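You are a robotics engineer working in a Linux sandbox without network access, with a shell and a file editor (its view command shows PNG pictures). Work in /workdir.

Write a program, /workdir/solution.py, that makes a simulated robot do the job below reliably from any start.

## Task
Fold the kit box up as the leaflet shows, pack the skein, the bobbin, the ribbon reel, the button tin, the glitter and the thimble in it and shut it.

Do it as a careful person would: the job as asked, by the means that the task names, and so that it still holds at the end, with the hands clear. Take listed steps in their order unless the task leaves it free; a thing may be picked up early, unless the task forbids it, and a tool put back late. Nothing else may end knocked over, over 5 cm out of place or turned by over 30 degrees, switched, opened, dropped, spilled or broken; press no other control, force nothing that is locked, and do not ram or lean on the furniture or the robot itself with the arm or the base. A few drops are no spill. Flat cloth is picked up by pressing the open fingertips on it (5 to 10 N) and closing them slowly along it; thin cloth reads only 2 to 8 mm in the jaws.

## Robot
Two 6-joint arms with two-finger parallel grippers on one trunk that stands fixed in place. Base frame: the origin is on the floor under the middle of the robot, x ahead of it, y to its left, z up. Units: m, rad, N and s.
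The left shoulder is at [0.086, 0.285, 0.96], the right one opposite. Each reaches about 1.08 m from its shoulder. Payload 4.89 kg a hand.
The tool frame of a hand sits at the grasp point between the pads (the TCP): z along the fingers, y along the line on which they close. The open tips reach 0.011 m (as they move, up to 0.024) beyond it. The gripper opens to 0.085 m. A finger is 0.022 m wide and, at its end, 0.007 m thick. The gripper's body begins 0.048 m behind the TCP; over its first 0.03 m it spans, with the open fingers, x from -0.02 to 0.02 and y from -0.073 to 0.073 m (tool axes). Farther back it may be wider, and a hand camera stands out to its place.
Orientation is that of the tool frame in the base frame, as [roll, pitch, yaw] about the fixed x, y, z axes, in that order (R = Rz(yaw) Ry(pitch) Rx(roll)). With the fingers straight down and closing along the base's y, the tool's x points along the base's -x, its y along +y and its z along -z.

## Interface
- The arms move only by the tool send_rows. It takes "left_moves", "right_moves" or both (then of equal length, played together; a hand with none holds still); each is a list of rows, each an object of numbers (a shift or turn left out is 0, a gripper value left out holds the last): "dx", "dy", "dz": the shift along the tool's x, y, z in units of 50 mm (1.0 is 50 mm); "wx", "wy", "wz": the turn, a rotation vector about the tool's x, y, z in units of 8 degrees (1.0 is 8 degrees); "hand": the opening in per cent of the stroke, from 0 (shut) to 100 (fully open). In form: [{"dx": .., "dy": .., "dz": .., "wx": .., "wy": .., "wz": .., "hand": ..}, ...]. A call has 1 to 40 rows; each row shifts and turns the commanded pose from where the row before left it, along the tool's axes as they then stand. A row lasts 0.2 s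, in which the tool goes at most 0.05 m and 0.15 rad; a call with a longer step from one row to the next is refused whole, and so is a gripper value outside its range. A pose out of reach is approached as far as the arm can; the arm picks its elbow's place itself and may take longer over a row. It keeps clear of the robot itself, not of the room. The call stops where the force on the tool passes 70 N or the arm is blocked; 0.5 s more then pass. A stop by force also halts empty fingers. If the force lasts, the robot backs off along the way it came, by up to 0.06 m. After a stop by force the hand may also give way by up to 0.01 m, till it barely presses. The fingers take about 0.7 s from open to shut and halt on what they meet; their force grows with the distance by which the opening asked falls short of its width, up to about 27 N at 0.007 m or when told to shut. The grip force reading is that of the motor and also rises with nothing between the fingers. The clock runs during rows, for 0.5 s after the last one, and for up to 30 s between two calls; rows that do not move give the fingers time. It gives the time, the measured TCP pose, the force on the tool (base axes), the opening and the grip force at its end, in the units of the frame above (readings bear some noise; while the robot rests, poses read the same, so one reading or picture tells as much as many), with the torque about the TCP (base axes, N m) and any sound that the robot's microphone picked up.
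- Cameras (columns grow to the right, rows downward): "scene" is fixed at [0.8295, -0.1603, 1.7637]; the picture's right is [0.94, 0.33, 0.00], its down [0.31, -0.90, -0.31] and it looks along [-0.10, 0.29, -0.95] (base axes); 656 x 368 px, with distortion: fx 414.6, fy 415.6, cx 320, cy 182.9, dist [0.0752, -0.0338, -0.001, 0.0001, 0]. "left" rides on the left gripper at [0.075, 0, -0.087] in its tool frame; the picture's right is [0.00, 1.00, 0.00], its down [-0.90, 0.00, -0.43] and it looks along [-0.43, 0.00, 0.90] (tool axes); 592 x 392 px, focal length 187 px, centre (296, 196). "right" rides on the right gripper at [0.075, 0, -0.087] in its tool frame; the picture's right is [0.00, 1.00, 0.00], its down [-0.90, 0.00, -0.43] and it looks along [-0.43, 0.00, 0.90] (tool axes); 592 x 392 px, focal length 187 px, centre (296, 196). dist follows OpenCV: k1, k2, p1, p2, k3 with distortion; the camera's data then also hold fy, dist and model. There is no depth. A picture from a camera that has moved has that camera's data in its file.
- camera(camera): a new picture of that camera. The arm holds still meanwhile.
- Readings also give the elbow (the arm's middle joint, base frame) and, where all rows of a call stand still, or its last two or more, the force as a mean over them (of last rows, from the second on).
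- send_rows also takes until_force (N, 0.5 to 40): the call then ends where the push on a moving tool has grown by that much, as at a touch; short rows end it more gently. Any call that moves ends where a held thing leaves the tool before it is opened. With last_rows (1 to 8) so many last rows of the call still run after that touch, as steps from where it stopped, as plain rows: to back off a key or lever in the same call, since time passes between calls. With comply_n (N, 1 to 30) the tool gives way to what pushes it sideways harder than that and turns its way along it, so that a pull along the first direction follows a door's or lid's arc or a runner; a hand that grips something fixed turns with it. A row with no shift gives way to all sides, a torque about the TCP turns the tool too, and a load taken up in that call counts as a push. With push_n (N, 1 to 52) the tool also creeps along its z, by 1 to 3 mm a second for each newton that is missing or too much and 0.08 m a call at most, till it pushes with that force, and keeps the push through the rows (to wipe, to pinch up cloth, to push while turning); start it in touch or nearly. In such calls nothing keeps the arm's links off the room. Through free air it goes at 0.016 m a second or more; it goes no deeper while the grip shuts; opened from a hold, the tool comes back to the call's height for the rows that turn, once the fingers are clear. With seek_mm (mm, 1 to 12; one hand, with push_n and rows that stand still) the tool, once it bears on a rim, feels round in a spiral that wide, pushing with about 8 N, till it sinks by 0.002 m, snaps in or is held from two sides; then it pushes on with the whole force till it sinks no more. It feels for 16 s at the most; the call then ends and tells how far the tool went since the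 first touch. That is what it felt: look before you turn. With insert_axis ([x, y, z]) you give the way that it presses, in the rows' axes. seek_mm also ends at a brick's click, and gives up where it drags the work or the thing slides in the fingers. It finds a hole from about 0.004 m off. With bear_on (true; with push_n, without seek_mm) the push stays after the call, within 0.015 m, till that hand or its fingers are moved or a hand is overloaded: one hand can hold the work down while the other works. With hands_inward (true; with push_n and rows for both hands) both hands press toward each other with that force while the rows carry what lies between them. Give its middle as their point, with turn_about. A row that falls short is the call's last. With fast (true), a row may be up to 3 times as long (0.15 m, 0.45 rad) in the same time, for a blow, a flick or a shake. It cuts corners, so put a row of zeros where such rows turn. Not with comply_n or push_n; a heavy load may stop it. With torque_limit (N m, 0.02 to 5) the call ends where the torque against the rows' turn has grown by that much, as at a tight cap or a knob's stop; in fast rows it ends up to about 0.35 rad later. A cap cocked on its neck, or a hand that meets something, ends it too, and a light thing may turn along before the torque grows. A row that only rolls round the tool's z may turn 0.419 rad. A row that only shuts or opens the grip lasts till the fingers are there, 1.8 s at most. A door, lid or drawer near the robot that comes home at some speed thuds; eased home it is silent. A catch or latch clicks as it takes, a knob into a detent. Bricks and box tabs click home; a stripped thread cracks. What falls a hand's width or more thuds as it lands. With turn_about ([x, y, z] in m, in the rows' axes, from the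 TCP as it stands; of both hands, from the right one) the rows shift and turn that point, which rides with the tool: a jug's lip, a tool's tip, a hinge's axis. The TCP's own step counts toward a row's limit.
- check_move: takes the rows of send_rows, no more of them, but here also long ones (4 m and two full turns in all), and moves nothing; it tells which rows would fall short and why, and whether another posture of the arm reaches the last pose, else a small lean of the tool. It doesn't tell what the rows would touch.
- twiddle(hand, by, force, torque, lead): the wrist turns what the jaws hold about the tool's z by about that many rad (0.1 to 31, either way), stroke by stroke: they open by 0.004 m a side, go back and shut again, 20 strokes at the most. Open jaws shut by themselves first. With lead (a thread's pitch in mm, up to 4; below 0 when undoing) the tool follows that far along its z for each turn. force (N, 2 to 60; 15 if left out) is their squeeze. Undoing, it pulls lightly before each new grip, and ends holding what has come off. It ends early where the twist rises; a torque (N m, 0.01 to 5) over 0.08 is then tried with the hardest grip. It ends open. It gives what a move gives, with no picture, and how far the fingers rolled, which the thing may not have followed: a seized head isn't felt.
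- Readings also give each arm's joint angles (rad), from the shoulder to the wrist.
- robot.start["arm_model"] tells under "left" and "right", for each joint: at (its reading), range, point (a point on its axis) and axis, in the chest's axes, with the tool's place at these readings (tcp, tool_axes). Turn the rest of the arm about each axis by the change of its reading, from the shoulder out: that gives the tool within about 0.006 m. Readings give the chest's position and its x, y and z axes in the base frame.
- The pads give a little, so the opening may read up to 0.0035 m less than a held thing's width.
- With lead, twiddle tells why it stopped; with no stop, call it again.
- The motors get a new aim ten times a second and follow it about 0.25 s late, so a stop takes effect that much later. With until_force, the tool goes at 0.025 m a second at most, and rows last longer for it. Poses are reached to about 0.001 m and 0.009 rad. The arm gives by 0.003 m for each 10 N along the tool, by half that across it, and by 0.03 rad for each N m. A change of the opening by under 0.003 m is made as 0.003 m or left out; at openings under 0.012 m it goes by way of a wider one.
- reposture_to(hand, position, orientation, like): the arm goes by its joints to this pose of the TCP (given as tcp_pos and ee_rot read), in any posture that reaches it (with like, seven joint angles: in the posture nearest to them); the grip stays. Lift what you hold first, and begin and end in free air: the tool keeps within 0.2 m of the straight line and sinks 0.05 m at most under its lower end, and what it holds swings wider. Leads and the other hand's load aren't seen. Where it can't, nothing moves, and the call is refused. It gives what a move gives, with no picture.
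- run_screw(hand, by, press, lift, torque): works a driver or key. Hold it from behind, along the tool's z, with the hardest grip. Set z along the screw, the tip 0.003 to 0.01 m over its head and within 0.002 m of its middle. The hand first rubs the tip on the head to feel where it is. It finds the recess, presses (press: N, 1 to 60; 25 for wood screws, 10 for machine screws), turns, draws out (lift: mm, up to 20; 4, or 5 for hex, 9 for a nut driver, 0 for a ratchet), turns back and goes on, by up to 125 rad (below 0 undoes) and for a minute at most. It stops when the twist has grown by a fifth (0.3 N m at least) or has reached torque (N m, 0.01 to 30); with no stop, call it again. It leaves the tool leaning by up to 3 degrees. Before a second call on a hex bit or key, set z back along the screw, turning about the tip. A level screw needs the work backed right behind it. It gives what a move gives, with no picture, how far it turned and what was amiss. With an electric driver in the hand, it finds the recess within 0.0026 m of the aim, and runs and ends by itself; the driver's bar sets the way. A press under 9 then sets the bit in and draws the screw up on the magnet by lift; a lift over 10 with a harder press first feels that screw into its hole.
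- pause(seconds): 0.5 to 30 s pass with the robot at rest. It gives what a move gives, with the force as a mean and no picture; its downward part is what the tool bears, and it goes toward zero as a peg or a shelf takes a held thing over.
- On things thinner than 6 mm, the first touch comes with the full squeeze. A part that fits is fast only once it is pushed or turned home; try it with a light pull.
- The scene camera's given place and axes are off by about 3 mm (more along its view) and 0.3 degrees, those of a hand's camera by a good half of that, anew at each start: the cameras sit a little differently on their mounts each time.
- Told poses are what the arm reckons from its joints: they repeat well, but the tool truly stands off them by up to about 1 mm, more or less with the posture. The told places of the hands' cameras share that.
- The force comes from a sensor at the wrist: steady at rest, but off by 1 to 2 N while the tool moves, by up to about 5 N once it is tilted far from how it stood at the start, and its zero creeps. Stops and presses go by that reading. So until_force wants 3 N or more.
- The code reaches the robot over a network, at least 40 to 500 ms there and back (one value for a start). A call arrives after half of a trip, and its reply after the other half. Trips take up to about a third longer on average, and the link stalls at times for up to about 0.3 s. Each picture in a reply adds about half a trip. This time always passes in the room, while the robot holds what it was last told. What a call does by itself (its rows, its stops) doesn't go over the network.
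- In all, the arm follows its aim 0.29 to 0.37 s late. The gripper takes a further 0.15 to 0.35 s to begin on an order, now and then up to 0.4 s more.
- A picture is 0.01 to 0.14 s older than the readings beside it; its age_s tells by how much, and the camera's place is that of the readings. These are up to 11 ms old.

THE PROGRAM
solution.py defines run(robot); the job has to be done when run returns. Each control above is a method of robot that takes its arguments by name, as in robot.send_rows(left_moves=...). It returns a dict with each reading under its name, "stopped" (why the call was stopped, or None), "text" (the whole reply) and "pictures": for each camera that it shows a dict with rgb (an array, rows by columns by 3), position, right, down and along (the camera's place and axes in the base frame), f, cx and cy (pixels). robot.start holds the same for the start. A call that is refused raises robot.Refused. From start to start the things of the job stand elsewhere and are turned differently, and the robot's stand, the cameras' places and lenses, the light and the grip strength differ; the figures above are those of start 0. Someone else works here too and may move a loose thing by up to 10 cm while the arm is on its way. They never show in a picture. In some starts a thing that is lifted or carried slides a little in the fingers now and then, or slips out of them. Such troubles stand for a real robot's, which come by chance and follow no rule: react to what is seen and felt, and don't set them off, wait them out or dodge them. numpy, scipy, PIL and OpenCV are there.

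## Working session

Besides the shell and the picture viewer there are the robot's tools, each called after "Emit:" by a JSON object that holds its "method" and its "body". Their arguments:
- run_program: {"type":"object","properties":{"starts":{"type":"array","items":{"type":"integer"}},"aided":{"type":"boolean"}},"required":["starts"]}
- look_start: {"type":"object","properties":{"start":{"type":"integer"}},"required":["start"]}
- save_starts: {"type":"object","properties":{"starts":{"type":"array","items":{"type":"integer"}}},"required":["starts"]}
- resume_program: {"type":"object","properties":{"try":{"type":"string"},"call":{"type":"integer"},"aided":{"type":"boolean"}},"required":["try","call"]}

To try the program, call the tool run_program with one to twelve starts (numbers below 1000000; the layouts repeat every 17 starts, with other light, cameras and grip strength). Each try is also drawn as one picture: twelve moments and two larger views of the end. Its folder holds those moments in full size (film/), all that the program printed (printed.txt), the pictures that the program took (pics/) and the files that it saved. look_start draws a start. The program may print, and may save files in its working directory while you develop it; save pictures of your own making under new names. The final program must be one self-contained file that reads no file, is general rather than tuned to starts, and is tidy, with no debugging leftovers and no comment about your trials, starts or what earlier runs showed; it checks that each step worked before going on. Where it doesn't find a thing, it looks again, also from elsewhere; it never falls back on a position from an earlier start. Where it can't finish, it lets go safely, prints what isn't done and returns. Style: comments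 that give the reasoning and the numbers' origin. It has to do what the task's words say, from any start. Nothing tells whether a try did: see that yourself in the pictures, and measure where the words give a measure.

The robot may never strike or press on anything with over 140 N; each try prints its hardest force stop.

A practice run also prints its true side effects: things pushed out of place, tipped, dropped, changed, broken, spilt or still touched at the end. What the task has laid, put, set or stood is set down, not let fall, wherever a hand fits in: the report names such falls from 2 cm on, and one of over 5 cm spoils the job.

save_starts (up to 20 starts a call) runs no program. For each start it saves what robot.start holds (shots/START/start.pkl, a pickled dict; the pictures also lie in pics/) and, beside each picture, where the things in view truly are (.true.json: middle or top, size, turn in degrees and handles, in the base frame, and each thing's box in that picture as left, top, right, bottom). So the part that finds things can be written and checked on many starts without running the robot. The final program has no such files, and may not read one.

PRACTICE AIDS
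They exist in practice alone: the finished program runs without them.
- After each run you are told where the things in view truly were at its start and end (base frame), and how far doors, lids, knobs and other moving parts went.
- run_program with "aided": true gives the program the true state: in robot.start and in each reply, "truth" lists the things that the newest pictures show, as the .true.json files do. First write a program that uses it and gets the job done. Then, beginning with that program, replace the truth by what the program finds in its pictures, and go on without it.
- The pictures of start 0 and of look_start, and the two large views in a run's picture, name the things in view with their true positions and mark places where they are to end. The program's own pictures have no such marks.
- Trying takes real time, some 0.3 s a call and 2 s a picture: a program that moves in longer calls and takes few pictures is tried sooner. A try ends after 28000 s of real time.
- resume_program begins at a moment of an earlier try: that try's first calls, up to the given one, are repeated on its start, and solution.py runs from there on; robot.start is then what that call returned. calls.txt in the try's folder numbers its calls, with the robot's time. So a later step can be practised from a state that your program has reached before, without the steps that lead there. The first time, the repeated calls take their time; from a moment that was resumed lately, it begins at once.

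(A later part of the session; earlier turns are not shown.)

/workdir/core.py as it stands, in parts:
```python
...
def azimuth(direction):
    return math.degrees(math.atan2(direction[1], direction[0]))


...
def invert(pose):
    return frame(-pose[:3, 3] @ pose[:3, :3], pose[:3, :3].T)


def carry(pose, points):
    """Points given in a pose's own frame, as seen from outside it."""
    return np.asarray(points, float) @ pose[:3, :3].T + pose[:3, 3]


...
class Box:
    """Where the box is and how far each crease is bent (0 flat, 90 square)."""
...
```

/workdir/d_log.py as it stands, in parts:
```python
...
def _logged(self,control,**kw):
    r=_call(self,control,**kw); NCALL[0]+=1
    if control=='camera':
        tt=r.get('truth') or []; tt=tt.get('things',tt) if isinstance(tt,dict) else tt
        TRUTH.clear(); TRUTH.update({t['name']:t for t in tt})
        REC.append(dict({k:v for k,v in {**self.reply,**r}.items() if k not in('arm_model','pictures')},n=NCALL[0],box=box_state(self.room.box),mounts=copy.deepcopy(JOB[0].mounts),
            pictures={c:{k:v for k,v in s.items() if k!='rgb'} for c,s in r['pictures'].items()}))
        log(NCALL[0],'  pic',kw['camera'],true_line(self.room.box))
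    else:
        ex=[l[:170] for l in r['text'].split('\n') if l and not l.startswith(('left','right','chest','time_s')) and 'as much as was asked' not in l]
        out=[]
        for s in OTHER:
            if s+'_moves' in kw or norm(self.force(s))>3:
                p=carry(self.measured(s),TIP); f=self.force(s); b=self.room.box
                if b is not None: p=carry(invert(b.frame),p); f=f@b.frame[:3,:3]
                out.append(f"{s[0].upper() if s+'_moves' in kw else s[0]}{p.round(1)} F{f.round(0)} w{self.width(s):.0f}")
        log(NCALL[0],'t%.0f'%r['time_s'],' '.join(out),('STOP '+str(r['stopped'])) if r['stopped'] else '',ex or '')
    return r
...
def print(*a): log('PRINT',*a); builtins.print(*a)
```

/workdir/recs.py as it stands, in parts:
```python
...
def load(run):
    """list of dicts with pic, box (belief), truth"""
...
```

```bash
cd /workdir && for s in 0 4 9; do echo "#### $s"; sed -n '/===== back wall/,/===== skein/p' runs/044_start$s/log.txt | cut -c1-190 | grep -v '^    off' | head -48; done
```

```text
#### 0
===== back wall call 253
    begin 2.6 look_from ['left', ''] least 74 
254 t453 L[361.2  95.7 102. ] F[ 0.  0. -0.] w85  ['stops so far: 1, the hardest at 70 N']
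255   pic left true@[ 1.1 -0.2] -0.0 tilt0 rs=89 rfe=90 rbe=93 ls=89 lfe=90 fw=89 wt=89 iw=90
    begin 9.1 fetch ['left', 'skein', '', ''] least 26 
256 t458 L[386.9  62.3  80. ] F[-1.  0.  0.] w51  ['stops so far: 1, the hardest at 70 N']
257   pic left true@[ 1.1 -0.2] -0.0 tilt0 rs=89 rfe=90 rbe=93 ls=89 lfe=90 fw=89 wt=89 iw=90
    begin 9.1 fetch ['left', 'skein', '', ''] least 26 
258 t460 L[400.8  53.8  52.1] F[-0. -0. -0.] w51  ['stops so far: 1, the hardest at 70 N']
259 t462 L[418.7  43.2  14.5] F[0. 0. 0.] w51  ['stops so far: 1, the hardest at 70 N']
260 t464 L[418.8  43.2  14.5] F[0. 1. 0.] w23  ['stops so far: 1, the hardest at 70 N']
    TRUE skein [1078.  238.  755.] inbox [417.7  42.1  15.4] yaw -85.0 tilt 6
261   pic scene true@[ 1.1 -0.2] -0.0 tilt0 rs=89 rbe=93 ls=89 lbe=92 fw=89 wt=89 bw=35 rw=90
    locate 1 False ['93/100'] est@[674.6 125.9 739.6] 10.2 rs=90 rfe=90 rbe=93 ls=90 lfe=90 lbe=92 fw=90 wt=90 iw=90 bw=35 lid=1 flap=72 rw=92 lw=91 | true@[ 0.1 -2. ] -0.2 tilt0 rs=89 rbe=9
262   pic left true@[ 1.1 -0.2] -0.0 tilt0 rs=89 rbe=93 ls=89 lbe=92 fw=89 wt=89 bw=35 rw=90
263   pic right true@[ 1.1 -0.2] -0.0 tilt0 rs=89 rbe=93 ls=89 lbe=92 fw=89 wt=89 bw=35 rw=90
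    locate 2 True ['114/132'] est@[673.9 123.9 739.6] 10.0 rs=90 rfe=90 rbe=93 ls=90 lfe=90 lbe=92 fw=90 wt=90 iw=90 bw=35 flap=72 rw=92 lw=92 | true@[ 1.1 -0.1] -0.0 tilt0 rs=89 rbe=93 ls=8
264 t469 L[209.7  90.5  31.8] F[ 1.  1. -1.] w23  ['stops so far: 1, the hardest at 70 N']
    TRUE skein [864. 249. 773.] inbox [209.   90.1  33.4] yaw -55.0 tilt 6
265   pic left true@[ 1.1 -0.1] -0.0 tilt0 rs=89 rbe=93 ls=89 lbe=92 fw=89 wt=89 bw=35 rw=90
    locate 1 False ['20/20'] est@[675.8 124.2 739.6] 10.0 rs=90 rfe=90 rbe=93 ls=90 lfe=90 lbe=92 fw=90 wt=90 iw=90 bw=35 flap=72 rw=92 lw=92 | true@[-0.8 -0.1] -0.0 tilt0 rs=89 rbe=93 ls=89
266 t470 L[209.8  90.3  31.5] F[ 1.  0. -1.] w23  ['stops so far: 1, the hardest at 70 N']
267 t471 L[209.9  90.1  14.2] F[1. 1. 0.] w23  ['stops so far: 1, the hardest at 70 N']
268 t473 L[210.   90.2  14.3] F[1. 1. 0.] w32  ['stops so far: 1, the hardest at 70 N']
269 t475 L[192.6  90.6  95.6] F[ 1. -0. -1.] w33  ['stops so far: 1, the hardest at 70 N']
    begin 0.1 look_from ['left', ''] least 85 
270 t477 L[180.7 133.3 117.3] F[ 2. -1. -1.] w85  ['stops so far: 1, the hardest at 70 N']
    TRUE skein [861. 288. 756.] inbox [212.8 129.   16.4] yaw -46.0 tilt 180
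271   pic left true@[ 1.1 -0.1] -0.0 tilt0 rs=89 rbe=93 ls=89 lbe=92 fw=89 wt=89 bw=35
    begin 1.7 fetch ['left', 'skein', '', ''] least 46 
272 t481 L[213.1 130.1  74.1] F[-0.  1.  0.] w61  ['stops so far: 1, the hardest at 70 N']
273 t483 R[-112.2 -207.2  314.5] F[ 0. -0.  1.] w0  ['stops so far: 1, the hardest at 70 N']
274   pic left true@[ 1.1 -0.1] -0.0 tilt0 rs=89 ls=89 lbe=92 fw=89 wt=89 flap=70 rw=90
    begin 1.7 fetch ['left', 'skein', '', ''] least 46 
275 t484 L[213.2 129.2  41.4] F[ 0. -0.  0.] w61  ['stops so far: 1, the hardest at 70 N']
276 t487 L[213.3 129.3  -1.1] F[-0. -1.  0.] w61  ['stops so far: 1, the hardest at 70 N']
277 t489 L[212.8 128.9   0.6] F[ 0. -0.  3.] w20  ['stops so far: 1, the hardest at 70 N']
278   pic scene true@[ 1.1 -0.1] -0.0 tilt0 rs=89 ls=89 lbe=92 fw=89 wt=89 flap=70 rw=90
    locate 1 False ['155/165'] est@[673.3 125.6 739.6] 10.1 rs=90 rfe=90 rbe=93 ls=90 lfe=90 lbe=92 fw=90 wt=90 iw=90 bw=35 lid=1 flap=72 rw=92 lw=91 | true@[ 1.3 -1.9] -0.1 tilt0 rs=89 ls=8
279   pic left true@[ 1.1 -0.1] -0.0 tilt0 rs=89 ls=89 lbe=92 fw=89 wt=89 flap=70 rw=90
280   pic right true@[ 1.1 -0.1] -0.0 tilt0 rs=89 ls=89 lbe=92 fw=89 wt=89 iw=90 rw=90
    locate 2 True ['212/268'] est@[673.6 125.2 739.6] 9.9 rs=90 rfe=90 rbe=93 ls=90 lfe=90 lbe=92 fw=90 wt=90 iw=90 bw=35 lid=2 flap=72 rw=92 lw=92 | true@[ 1.1 -1.4] 0.1 tilt0 rs=89 ls=89 l
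281 t494 L[-2.1 31.9 57.6] F[ 1. -1.  0.] w20  ['stops so far: 1, the hardest at 70 N']
    TRUE skein [666. 156. 813.] inbox [-2.2 31.7 73.4] yaw -80.0 tilt 180
282   pic left true@[ 1.1 -1.4] 0.1 tilt0 rs=89 rbe=93 ls=89 lbe=92 fw=89 wt=89 iw=90 bw=35
    locate 1 True ['96/109'] est@[675.  124.9 739.6] 10.0 rs=90 rfe=90 rbe=93 ls=90 lfe=90 lbe=93 fw=90 wt=90 iw=90 bw=35 lid=1 flap=72 rw=92 lw=92 | true@[-0.2 -0.9] -0.0 tilt0 rs=89 rbe=93
283 t495 L[-2.1 32.6 57.5] F[ 0. -0. -0.] w20  ['stops so far: 1, the hardest at 70 N']
284 t496 L[-2.2 32.7 48. ] F[ 0. -1.  0.] w20  ['stops so far: 1, the hardest at 70 N']
#### 4
===== back wall call 227
    begin 2.8 look_from ['left', ''] least 85 
228 t435 L[381.9 171.1 112.4] F[-1.  1.  0.] w85  
229   pic left true@[ 0.5 -1.2] -0.3 tilt0 rs=89 rbe=91 lbe=93 bw=31 flap=70 rw=90 lw=92
    begin 4.4 fetch ['left', 'skein', '', ''] least 29 
230 t440 L[392.1 136.8  81.4] F[-0. -0.  0.] w53  
231   pic left true@[ 0.5 -1.2] -0.3 tilt0 rs=89 rbe=91 lbe=93 bw=31 flap=70 rw=90 lw=92
    begin 4.4 fetch ['left', 'skein', '', ''] least 29 
232 t441 L[401.6 127.4  51. ] F[ 0. -0. -0.] w53  
233 t445 L[413.9 116.4  13.2] F[ 0.  0. -0.] w53  
234 t447 L[413.4 116.1  13.5] F[ 1. -0.  0.] w23  
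    TRUE skein [1033.  341.  756.] inbox [413.1 115.   16.9] yaw 77.0 tilt 5
235   pic scene true@[ 0.5 -1.2] -0.3 tilt0 rs=89 rbe=91 lbe=93 bw=31 flap=70 rw=90 lw=92
    locate 1 False ['47/47'] est@[621.5 231.1 739.1] -0.7 rs=90 rfe=90 rbe=92 ls=90 lfe=90 lbe=94 fw=90 wt=90 iw=90 bw=28 lid=3 flap=71 rw=91 lw=92 | true@[-2.5 -1.2] -0.3 tilt0 rs=89 rbe=91
236   pic left true@[ 0.5 -1.2] -0.3 tilt0 rs=89 rbe=91 lbe=93 bw=31 flap=70 rw=90 lw=92
237   pic right true@[ 0.5 -1.2] -0.3 tilt0 rs=89 rbe=91 lbe=93 bw=31 flap=70 rw=90 lw=92
    locate 2 True ['182/210'] est@[618.4 227.8 739.1] -1.0 rs=90 rfe=90 rbe=92 ls=90 lfe=90 lbe=93 fw=90 wt=90 iw=90 bw=28 lid=2 flap=71 rw=91 lw=91 | true@[0.6 2.3] 0.0 tilt0 rs=89 rbe=91 l
238 t454 L[ 8.3 32.5 60.8] F[ 0.  0. -0.] w23  
    TRUE skein [626. 259. 803.] inbox [ 7.1 31.4 63.9] yaw 88.0 tilt 4
239   pic left true@[0.6 2.3] 0.0 tilt0 rs=89 ls=89 lbe=93 fw=89 wt=90 iw=90 bw=31 rw=90
    locate 1 True ['123/132'] est@[618.6 230.7 739.1] -0.4 rs=90 rfe=90 rbe=91 ls=90 lfe=90 lbe=94 fw=90 wt=90 iw=90 bw=32 lid=2 flap=71 rw=91 lw=91 | true@[ 0.4 -0.7] -0.6 tilt0 rs=89 ls=89
240 t456 L[ 8.  32.7 61.1] F[ 0. -0. -1.] w23  
241 t458 L[ 8.3 32.7 17. ] F[ 1. -0.  0.] w23 STOP stopped in row 10 (left hand): the force on the tool changed by as much as was asked; the commanded pose now lies on the row's line, as far
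242 t460 L[ 8.3 32.8 17.2] F[ 1. -0.  0.] w33  
243 t462 L[-3.4 40.1 99. ] F[-0.  0. -0.] w33  
    begin 0.1 look_from ['left', ''] least 82 
244 t464 L[  7.1  85.2 121.9] F[ 1. -1. -1.] w85  ['heard: thud']
    TRUE skein [624. 276. 759.] inbox [ 5.1 45.3 19.9] yaw 93.0 tilt 0
245   pic left true@[ 0.4 -0.7] -0.6 tilt0 ls=89 lbe=93 fw=89 wt=90 iw=90 flap=70 rw=90
    begin 0.2 fetch ['left', 'skein', '', ''] least 45 
246 t466 L[ 4.5 46.2 76. ] F[0. 1. 1.] w61  
247   pic left true@[ 0.4 -0.7] -0.6 tilt0 ls=89 lbe=93 fw=89 wt=90 iw=90 bw=31 flap=70 rw=90
    begin 0.2 fetch ['left', 'skein', '', ''] least 45 
248 t467 L[ 4.7 46.  43.1] F[-0. -0. -0.] w61  
249 t469 L[ 5.3 46.2  0.6] F[-0. -0.  0.] w61  
250 t472 L[ 5.1 46.2  3.5] F[-2.  0.  7.] w22  
251   pic scene true@[ 1.4 -0.7] -0.6 tilt0 rs=89 ls=89 lbe=93 fw=89 wt=90 iw=90 bw=31 rw=90
    locate 1 False ['27/27'] est@[621.9 230.8 739.1] -0.6 rs=90 rfe=90 rbe=91 ls=90 lfe=90 lbe=94 fw=90 wt=90 iw=90 bw=32 lid=2 flap=71 rw=91 lw=91 | true@[-1.8 -0.8] -0.4 tilt0 rs=89 ls=89 
252   pic left true@[ 1.4 -0.7] -0.6 tilt0 rs=89 ls=89 lbe=93 fw=89 wt=90 iw=90 bw=31 rw=90
253   pic right true@[ 1.4 -0.7] -0.6 tilt0 rs=89 ls=89 lbe=93 fw=89 wt=90 iw=90 bw=31 rw=90
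    locate 2 True ['196/251'] est@[620.  227.6 739.1] -0.9 rs=90 rfe=90 rbe=91 ls=90 lfe=90 lbe=93 fw=90 wt=90 iw=90 bw=29 flap=71 rw=91 lw=91 | true@[0.  2.4] -0.1 tilt0 rs=89 ls=89 lbe=93 
254 t474 L[-2.5 33.  64.4] F[-0. -0. -1.] w21  
    TRUE skein [618. 260. 820.] inbox [-2.5 32.3 80.9] yaw 89.0 tilt 0
255   pic left true@[0.  2.4] -0.1 tilt0 rs=89 ls=89 lbe=93 fw=89 wt=90 iw=90 bw=31 rw=90
    locate 1 True ['142/161'] est@[620.2 230.9 739.1] -0.6 rs=90 rfe=90 rbe=91 ls=90 lfe=90 lbe=94 fw=90 wt=90 iw=90 bw=31 flap=71 rw=91 lw=92 | true@[-0.2 -0.9] -0.4 tilt0 rs=89 ls=89 lbe=9
256 t475 L[-2.1 32.7 64.6] F[-0. -1. -0.] w21  
257 t477 L[-2.1 32.8 48.4] F[-0. -1. -0.] w21  
258 t480 L[-1.8 32.5  3.6] F[ 0. -0.  0.] w21 STOP stopped in row 10 (left hand): the force on the tool changed by as much as was asked; the commanded pose now lies on the row's line, as far
#### 9
===== back wall call 259
    begin 0.4 look_from ['left', ''] least 85 
260 t467 L[279.1 256.1 118. ] F[ 1.  0. -0.] w85  ['stops so far: 2, the hardest at 70 N']
261   pic left true@[-0.1 -0.4] -0.1 tilt0 rs=89 rbe=90 lbe=92 bw=33 flap=70 rw=90 lw=91
    begin 0.8 fetch ['left', 'skein', '', ''] least 37 
262 t471 L[226.8 256.   75.6] F[-0. -0.  0.] w61  ['stops so far: 2, the hardest at 70 N']
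263   pic left true@[-0.1 -0.4] -0.1 tilt0 rs=89 rbe=90 bw=33 flap=70 rw=90 lw=91
    begin 0.8 fetch ['left', 'skein', '', ''] least 37 
264 t472 L[226.8 255.9  42.4] F[ 0. -0.  1.] w61  ['stops so far: 2, the hardest at 70 N']
265 t474 L[227.1 256.2  -0.1] F[0. 0. 0.] w61  ['stops so far: 2, the hardest at 70 N']
266 t476 L[227.1 256.2  -0.1] F[-0.  0. -0.] w20  ['stops so far: 2, the hardest at 70 N']
267   pic scene true@[-0.1 -0.4] -0.1 tilt0 rs=89 rbe=90 bw=33 flap=70 rw=90 lw=91
    locate 1 False ['168/179'] est@[674.8 129.6 739.8] 0.3 rs=90 rfe=90 rbe=90 ls=90 lfe=90 lbe=93 fw=90 wt=90 iw=90 bw=34 flap=71 rw=92 lw=90 | true@[ 0.2 -2.6] -0.3 tilt0 rs=89 rbe=90 bw=3
268   pic left true@[-0.1 -0.4] -0.1 tilt0 rs=89 rbe=90 ls=89 lbe=92 bw=33 flap=70 rw=90 lw=91
269   pic right true@[-0.1 -0.4] -0.1 tilt0 rs=89 rbe=90 ls=89 lbe=92 bw=33 flap=70 rw=90 lw=91
    locate 2 True ['123/148'] est@[674.3 127.5 739.8] 0.1 rs=90 rfe=90 rbe=90 ls=90 lfe=90 lbe=93 fw=90 wt=90 iw=90 bw=34 flap=72 rw=92 lw=91 | true@[ 0.7 -0.5] -0.1 tilt0 rs=89 rbe=90 ls=89
270 t482 L[-3.  31.4 64.1] F[ 1.  0. -0.] w20 r[-165.2  -87.4  193. ] F[-3. -1.  1.] w42  ['stops so far: 2, the hardest at 70 N']
    TRUE skein [671. 158. 820.] inbox [-3.2 30.5 80.2] yaw -90.0 tilt 0
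271   pic left true@[ 0.7 -0.5] -0.1 tilt0 ls=89 lfe=90 lbe=92 fw=89 wt=91 iw=88 bw=33 rw=90
    locate 1 True ['157/177'] est@[674.4 127.  739.8] 0.1 rs=90 rfe=90 rbe=90 ls=90 lfe=90 lbe=94 fw=90 wt=90 iw=90 bw=34 flap=72 rw=92 lw=90 | true@[ 0.6 -0. ] -0.1 tilt0 ls=89 lfe=90 lbe=9
272 t483 L[-2.9 32.2 64.2] F[1. 0. 0.] w20 r[-165.3  -86.8  193.1] F[-3. -1.  1.] w42  ['stops so far: 2, the hardest at 70 N']
273 t484 L[-2.6 32.2 48.6] F[1. 0. 0.] w20 r[-165.4  -86.8  193.1] F[-3. -1.  1.] w42  ['stops so far: 2, the hardest at 70 N']
274 t487 L[-2.6 32.1  3.1] F[1. 0. 0.] w20 r[-165.3  -86.8  193.1] F[-3. -1.  1.] w42 STOP stopped in row 10 (left hand): the force on the tool changed by as much as was asked; the commanded
275 t488 L[-2.6 32.1  3. ] F[ 0.  0. -0.] w30  ['stops so far: 2, the hardest at 70 N']
276 t491 L[-2.6 32.1 89.2] F[ 0.  0. -1.] w30 r[-165.3  -86.8  193. ] F[-3. -1.  1.] w42  ['stops so far: 2, the hardest at 70 N']
    begin 0.2 look_from ['left', ''] least 81 
277 t493 L[ 34.1  -4.9 122. ] F[ 0.  0. -0.] w85  ['heard: thud', 'stops so far: 2, the hardest at 70 N']
    TRUE skein [681. 149. 759.] inbox [ 6.6 22.  19.2] yaw -81.0 tilt 0
278   pic left true@[ 0.6 -0. ] -0.1 tilt0 rs=89 ls=89 fw=89 wt=91 iw=88 flap=70 rw=90
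===== skein call 278
```

```bash
cd /workdir && sed -i "s/and 'as much as was asked' not in l\]/and 'as much as was asked' not in l and 'stops so far' not in l]/; s/('STOP '+str(r\['stopped'\]))/('STOP '+str(r['stopped'])[:75])/" d_log.py; f(){ sed "s/\['stops so far[^]]*\]//" | cut -c1-200 | grep -v '^    off'; }; for s in 0 9; do echo "#### $s"; sed -n '/===== left wing/,/PRINT The flap is/p' runs/044_start$s/log.txt | f | head -28; done; echo; sed -n '/===== moved3/,$p' runs/044_start0/log.txt | f | head -50
```

```text
#### 0
===== left wing call 206
    begin 0.5 bend ['left', 'flap', 0, 0, 0, 0] least 79 (array([-205.,   -0.,    7.]), [-0.19, 0.32, -0.93])
207 t380 L[-360.3    0.5   79. ] F[-0.  1.  0.] w0  
208 t382 R[-204.1   -0.    76.9] F[-1. -0. -0.] w0  
209   pic left true@[ 0.  -0.7] -0.0 tilt0 rs=89 rbe=93 lbe=92 rw=90 lw=92
210   pic right true@[ 0.  -0.7] -0.0 tilt0 rs=89 rbe=93 lbe=92 rw=90 lw=92
    locate 2 True ['229/292'] est@[670.7 126.3 739.6] 10.5 rs=90 rfe=90 rbe=94 ls=90 lfe=90 lbe=92 fw=90 wt=90 iw=90 rw=91 lw=91 | true@[-0.1 -2.3] -0.5 tilt0 rs=89 rbe=93 lbe=92 rw=90 lw=92
    begin 0.5 bend ['left', 'flap', 0, 0, 0, 0] least 79 (array([-205.,   -0.,    7.]), [-0.18, 0.33, -0.93])
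211 t383 R[-204.2   -0.1   13.2] F[0. 1. 0.] w0  
212 t385 R[-204.     0.1    6.4] F[-9. -3. 32.] w0  
213 t386 L[-361.2    0.5   79.6] F[0. 0. 0.] w0 r[-203.9    0.     6.4] F[-9. -2. 32.] w0  
214 t387 L[-361.1    0.2    5.3] F[-1. -1.  0.] w0 r[-203.8    0.     6.4] F[-7. -2. 32.] w0  
215 t389 L[-355.8   -0.3    0.2] F[ 0. -1.  0.] w0 r[-203.5   -0.2    7.2] F[ 0. -0.  4.] w0 STOP stopped in row 5 (left hand): the force on the tool passed its limit at 70 N (the readings are from af
PRINT The flap gave trouble: a move was stopped: stopped in row 5 (left hand): the force on the tool passed its limit at 70 N (the readings are from after the stop); the commanded pose is now the meas
216 t391 L[-356.3    0.3  125. ] F[-0. -1. -1.] w0 r[-203.4   -0.2    7.2] F[ 0. -0.  4.] w0  
217 t394 R[-203.3   -0.3  123.6] F[ 0.  0. -0.] w0  
218   pic left true@[ 0.9 -2.5] -0.5 tilt0 rs=89 rbe=93 lbe=92 rw=90 lw=92
219   pic right true@[ 0.9 -2.5] -0.5 tilt0 rs=89 rbe=93 lbe=92 rw=90 lw=92
    locate 2 True ['239/263', '109/112'] est@[671.1 125.4 739.6] 10.3 rs=90 rfe=90 rbe=92 ls=90 lfe=90 lbe=92 fw=90 wt=90 iw=90 rw=90 lw=91 | true@[ 0.6 -1.5] -0.3 tilt0 rs=89 rbe=93 lbe=92 rw=90 lw=9
PRINT The flap is 52 degrees short
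#### 9
===== left wing call 199
    begin 0.5 bend ['left', 'flap', 0, 0, 0, 0] least 79 (array([-205.,   -0.,    7.]), [-0.19, 0.32, -0.93])
200 t376 L[-360.9    0.    79.4] F[ 0. -0. -1.] w0  
201 t378 R[-206.     0.5   75.9] F[-0.  0.  1.] w0  
202   pic left true@[ 0.2 -1.1] -0.1 tilt0 rs=89 rbe=90 ls=89 lbe=93 wt=91 rw=92 lw=91
203   pic right true@[ 0.2 -1.1] -0.1 tilt0 rs=89 rbe=90 ls=89 lbe=93 wt=91 rw=92 lw=91
    locate 2 True ['258/304'] est@[670.5 128.8 739.8] 0.4 rs=90 rfe=90 rbe=90 ls=90 lfe=90 lbe=93 fw=90 wt=90 iw=90 rw=92 lw=91 | true@[ 0.4 -2.8] -0.4 tilt0 rs=89 rbe=90 ls=89 lbe=93 wt=91 rw=92 lw=9
    begin 0.5 bend ['left', 'flap', 0, 0, 0, 0] least 79 (array([-205.,   -1.,    7.]), [-0.19, 0.33, -0.93])
204 t380 R[-205.6   -0.3   12.1] F[-1. -0. -0.] w0  
205 t381 R[-205.4   -0.7    6.5] F[-8. -5. 33.] w0  
206 t382 L[-361.9    0.    80.1] F[-1. -0.  0.] w0 r[-205.4   -0.7    6.5] F[-8. -4. 33.] w0  
207 t383 L[-361.3    0.3    5.5] F[-0.  1. -0.] w0 r[-205.4   -0.7    6.5] F[-8. -3. 33.] w0  
208 t385 L[-360.4    0.2   -0.3] F[0. 0. 0.] w0 STOP stopped in row 4 (left hand): the force on the tool passed its limit at 70 N (the readings are from after the stop); the commanded pose is now the 
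PRINT The flap gave trouble: a move was stopped: stopped in row 4 (left hand): the force on the tool passed its limit at 70 N (the readings are from after the stop); the commanded pose is now the meas
209 t387 L[-361.     1.2  124.8] F[0. 0. 0.] w0  
210 t389 R[-205.7   -1.2  123.8] F[ 0.  1. -1.] w0  
211   pic left true@[ 0.4 -2.8] -0.4 tilt0 rs=89 rbe=90 ls=89 lbe=93 wt=91 rw=92 lw=91
212   pic right true@[ 0.4 -2.8] -0.4 tilt0 rs=89 rbe=90 ls=89 lbe=93 wt=91 rw=92 lw=91
    locate 2 True ['298/333', '109/112'] est@[670.7 129.  739.8] 0.4 rs=90 rfe=90 rbe=90 ls=90 lfe=90 lbe=92 fw=90 wt=90 iw=90 rw=92 lw=91 | true@[ 0.2 -3. ] -0.4 tilt0 rs=89 rbe=90 ls=89 lbe=93 wt=91
PRINT The flap is 52 degrees short

===== moved3 call 408
    begin 1.7 lower_lid ['right', -1] least 81 (array([79., 30., 60.]), [-0.43, -0.25, -0.87])
409 t673 R[-317.7  -50.1  218.6] F[ 0.  0. -1.] w0  
410 t678 L[123.2  29.8 104.3] F[-1.  0.  1.] w0  
411   pic left true@[0.8 0.3] 0.0 tilt0 rs=89 ls=89 fw=89 wt=89 iw=90 flap=70 rw=90
412   pic right true@[0.8 0.3] 0.0 tilt0 rs=89 rfe=90 ls=89 fw=89 wt=89 iw=90 flap=70 rw=90
    locate 2 True ['326/444'] est@[549.1 149.9 739.6] 40.0 rs=90 rfe=90 rbe=93 ls=90 lfe=90 lbe=93 fw=90 wt=90 iw=90 bw=34 flap=68 rw=89 lw=90 | true@[ 0.7 -0.5] -0.0 tilt0 rs=89 rfe=90 ls=89 fw=89 wt
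    begin 1.7 lower_lid ['right', -1] least 81 (array([79., 29., 60.]), [-0.43, -0.25, -0.87])
413 t680 L[78.9 28.3 65.2] F[ 1. -1.  0.] w0  
414 t681 L[79.1 28.5 59.1] F[-2.  2. 19.] w0  
415 t682 l[79.1 28.5 59.1] F[-2.  2. 19.] w0 R[-318.1  -49.3  219.1] F[-0. -0.  0.] w0  
416 t690 l[80.1 28.2 59. ] F[-1.  1. 21.] w0 R[  7.4 -48.6 148.3] F[-0.  1.  1.] w0  
417 t692 L[123.1  28.5 104.4] F[ 0.  0. -1.] w0  
418 t696 L[ 47.7  24.4 183.8] F[ 0.  1. -0.] w57  
419 t697 R[ 26.1 -48.8 124.3] F[0. 0. 1.] w0  
    TRUE ribbon reel [583. 107. 752.] inbox [ -1.6 -54.6  12.4] yaw 63.0 tilt 0
    TRUE glitter [523. 114. 755.] inbox [-43.1 -10.7  15.4] yaw 1.0 tilt 0
420   pic left true@[ 4.5 -2.3] 1.0 tilt0 rs=89 rfe=90 fw=89 wt=89 iw=90 lid=59 flap=70 rw=90
421   pic right true@[ 4.5 -2.3] 1.0 tilt0 rs=89 fw=89 wt=89 iw=90 lid=59 flap=70 rw=90 lw=90
    locate 2 True ['279/339'] est@[552.9 151.7 739.6] 40.9 rs=90 rfe=90 rbe=93 ls=90 lfe=90 lbe=93 fw=90 wt=90 iw=90 bw=92 lid=58 flap=71 rw=90 lw=90 | true@[ 0.3 -1.2] 0.1 tilt0 rs=89 fw=89 wt=89 iw=
422 t700 L[51.7 24.6 93.8] F[-0. -0.  1.] w54  
423 t704 R[-123.3   26.2   81.4] F[1. 0. 0.] w70  
424 t706 R[-96.   26.   29.5] F[-2. -1. -1.] w70  
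425 t709 L[52.3 24.5 64.3] F[-0. -1.  2.] w53 STOP stopped in row 7 (left hand): the held thing left the tool; the commanded pose is now the measured one 
PRINT The lid gave trouble: a move was stopped: stopped in row 7 (left hand): the held thing left the tool; the commanded pose is now the measured one
426 t710 L[52.7 24.7 95.9] F[ 1. -1.  0.] w44 STOP stopped in row 3 (left hand): the held thing left the tool; the commanded pose is now the measured one 
PRINT Could not lift the left hand: a move was stopped: stopped in row 3 (left hand): the held thing left the tool; the commanded pose is now the measured one
427 t712 R[-96.3  26.1 124.4] F[ 0. -0.  0.] w70  
    TRUE skein [529. 188. 759.] inbox [ 5.7 43.1 19.4] yaw -55.0 tilt 180
    TRUE bobbin [567. 212. 756.] inbox [50.1 36.3 16.4] yaw 94.0 tilt 0
    TRUE button tin [609. 162. 753.] inbox [ 49.1 -28.9  13.4] yaw 176.0 tilt 0
    TRUE thimble [495. 150. 754.] inbox [-44.9  36.7  14.4] yaw -67.0 tilt 0
428   pic left true@[ 3.2 -1. ] 0.1 tilt0 ls=89 fw=89 wt=89 iw=90 bw=85 lid=72 flap=90 lw=90
429   pic right true@[ 3.2 -1. ] 0.1 tilt0 ls=89 lbe=90 fw=89 wt=89 bw=85 lid=72 flap=90 lw=90
    locate 2 True ['119/257', '43/69'] est@[561.8 148.5 739.6] 40.9 rs=90 rfe=90 rbe=93 ls=90 lfe=90 lbe=93 fw=90 wt=90 iw=90 bw=85 lid=59 flap=71 rw=90 lw=90 | true@[-1.5  7.2] 0.1 tilt0 ls=89 lbe=90
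===== lid call 429
430 t715 L[ 70.1 297.8 336.1] F[ 0. -1. -0.] w85  
431 t719 R[-479.6 -336.6  335.5] F[-0.  0.  0.] w85  
    TRUE skein [524. 197. 759.] inbox [ 3.1 61.4 19.4] yaw -54.0 tilt 180
    TRUE bobbin [561. 222. 756.] inbox [47.5 56.1 16.4] yaw 96.0 tilt 0
    TRUE ribbon reel [581. 119. 752.] inbox [ -4.8 -34.9  12.4] yaw 64.0 tilt 0
    TRUE button tin [604. 173. 753.] inbox [47.9 -9.1 13.4] yaw 177.0 tilt 0
    TRUE glitter [522. 124. 755.] inbox [-46.2   7.5  15.4] yaw 3.0 tilt 0
    TRUE thimble [491. 158. 754.] inbox [-47.3  53.5  14.4] yaw -66.0 tilt 0
432   pic scene true@[ 1.4 16.6] 1.1 tilt0 ls=89 lbe=89 wt=89 iw=90 lid=43 flap=71 lw=90
    begin 0.5 look_from ['left', ''] least 54 
433 t724 L[-47.  -20.4 158.2] F[ 1. -0.  0.] w85  
434   pic left true@[ 1.4 16.6] 1.1 tilt0 rs=89 rbe=89 lbe=89 bw=47 lid=42 flap=73 rw=90 lw=90
    begin 0.1 look_from ['left', ''] least 28 
435 t726 L[-21.5 -46.1 158.4] F[-1.  1. -0.] w85  
```

```bash
cd /workdir && export OMP_NUM_THREADS=1 OPENBLAS_NUM_THREADS=1 && python - <<'E'
from dev import *
for s in (0,9,4,13):
    st=pickle.load(open(f'runs/044_start{s}/states.pkl','rb'))['left wing']; r=st['room']; b=Box(*r['box'][:2])
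    T=invert(r['table'])@b.frame
    print(s,r['top'],r['box'][0],'table corner',r['table'][:2,3],azimuth(r['table'][:3,0]),'flap edge/finger in table frame',carry(T,[(-343.5,0,0),(-350.5,0,0),(-372,0,0)])[:,:2].round().tolist())
E
f(){ sed "s/\['stops so far[^]]*\]//" | cut -c1-170 | grep -v '^    off'; }; sed -n '/PRINT The flap is/,/===== flap/p' runs/044_start9/log.txt | f | grep -v 'pic\|locate' | head -40; ls runs/044_start9/pics | tail -70 | grep png | head -5; grep -n "" runs/044_start9/calls.txt | sed -n 205,210p | cut -c1-200
```

```text
0 739.6001548857511 [670.84 124.72 739.6 ] table corner [228.95  -2.21] -0.28574880492328875 flap edge/finger in table frame [[103.0, 68.0], [96.0, 66.0], [75.0, 63.0]]
9 739.8001548857512 [670.78 127.09 739.8 ] table corner [232.32  45.93] -0.22651973069101186 flap edge/finger in table frame [[95.0, 81.0], [88.0, 81.0], [66.0, 81.0]]
4 739.1000499911531 [613.72 229.06 739.1 ] table corner [234.05 139.55] 0.33299477020669954 flap edge/finger in table frame [[37.0, 95.0], [30.0, 95.0], [8.0, 96.0]]
13 739.9003468842561 [ 522.94 -177.6   739.9 ] table corner [231.45 -29.63] -44.72960534883175 flap edge/finger in table frame [[-31.0, 70.0], [-38.0, 69.0], [-59.0, 67.0]]
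PRINT The flap is 52 degrees short
    begin 0.1 bend ['left', 'flap', 0, 0, 0, 0] least 79 (array([-205.,   -0.,    7.]), [-0.19, 0.32, -0.93])
213 t392 L[-361.5    0.2   79.7] F[0. 0. 0.] w0  
214 t393 R[-205.     0.5   75.9] F[ 0.  0. -0.] w0  
    begin 0.1 bend ['left', 'flap', 0, 0, 0, 0] least 79 (array([-205.,   -0.,    7.]), [-0.19, 0.32, -0.93])
217 t395 R[-205.5    0.4   11.8] F[-0. -0. -0.] w0  
218 t396 R[-205.3    0.4    6.6] F[-8. -5. 33.] w0  
219 t397 L[-361.9   -0.1   80. ] F[0. 0. 0.] w0 r[-205.3    0.4    6.6] F[-8. -5. 33.] w0  
220 t399 L[-361.     0.5    5.7] F[-1.  0. -0.] w0 r[-205.2    0.4    6.6] F[-8. -5. 32.] w0  
221 t401 L[-354.2    0.6   -0.2] F[-0. -1.  1.] w0 r[-204.1    0.3    7. ] F[-1. -1.  4.] w0 STOP stopped in row 6 (left hand): the force on the tool passed its limit at 
PRINT The flap gave trouble: a move was stopped: stopped in row 6 (left hand): the force on the tool passed its limit at 70 N (the readings are from after the stop); the 
222 t403 L[-354.2    0.5  124.2] F[-0. -0. -0.] w0 r[-204.3    0.4    7. ] F[-0. -0.  3.] w0  
223 t406 R[-204.1    0.4  124. ] F[-0. -0. -0.] w0  
PRINT The flap is 52 degrees short
    begin 0.1 bend ['left', 'flap', 0, 0, 0, 0] least 79 (array([-205.,    0.,    7.]), [-0.19, 0.32, -0.93])
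226 t408 L[-361.8    0.5   78.9] F[-0. -0.  0.] w0  
227 t410 R[-205.6    0.1   75.8] F[-1. -0.  0.] w0  
    begin 0.1 bend ['left', 'flap', 0, 0, 0, 0] least 79 (array([-205.,   -0.,    7.]), [-0.19, 0.32, -0.93])
230 t411 R[-205.4    0.3   12.2] F[1. 0. 0.] w0  
231 t412 R[-205.2    0.4    6.4] F[-8. -5. 33.] w0  
232 t413 L[-361.4    0.    79.6] F[-0.  0. -1.] w0 r[-205.2    0.4    6.4] F[-8. -5. 33.] w0  
233 t415 L[-362.     0.6    5.3] F[-0. -0.  1.] w0 r[-205.2    0.4    6.4] F[-8. -5. 33.] w0  
234 t417 L[-352.     0.8   -0.3] F[-15.  -1.  10.] w0 r[-203.3    0.7    6.3] F[-1. -2. 30.] w0  
235 t419 L[-337.6    0.4   29.3] F[-12.   1.   7.] w0 r[-201.3    1.1    6.4] F[ 2. -4. 30.] w0  
236 t420 L[-361.1    0.4   21.1] F[ 0. -0.  0.] w0 r[-201.3    1.1    6.4] F[ 1. -4. 30.] w0  
237 t425 L[-291.5   -0.2   28.8] F[-2.  1.  2.] w0 r[-201.4    1.1    6.4] F[ 1. -3. 30.] w0  
238 t429 l[-291.4   -0.1   28.7] F[-2. -1.  3.] w0 r[-201.4    1.2    6.4] F[ 2. -3. 30.] w0  
239 t432 L[-329.3    0.6   91.5] F[ 1.  0. -0.] w0 r[-201.4    1.2    6.4] F[ 2. -3. 30.] w0  
240 t433 R[-205.6    0.2   76.1] F[ 1.  0. -0.] w0  
===== flap call 242
363_left.png
367_scene.png
368_left.png
369_right.png
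371_left.png
205:205 381.0 s send_rows
206:206 382.1 s send_rows
207:207 383.3 s send_rows
208:208 384.6 s send_rows
209:209 387.1 s send_rows
210:210 389.3 s send_rows
```

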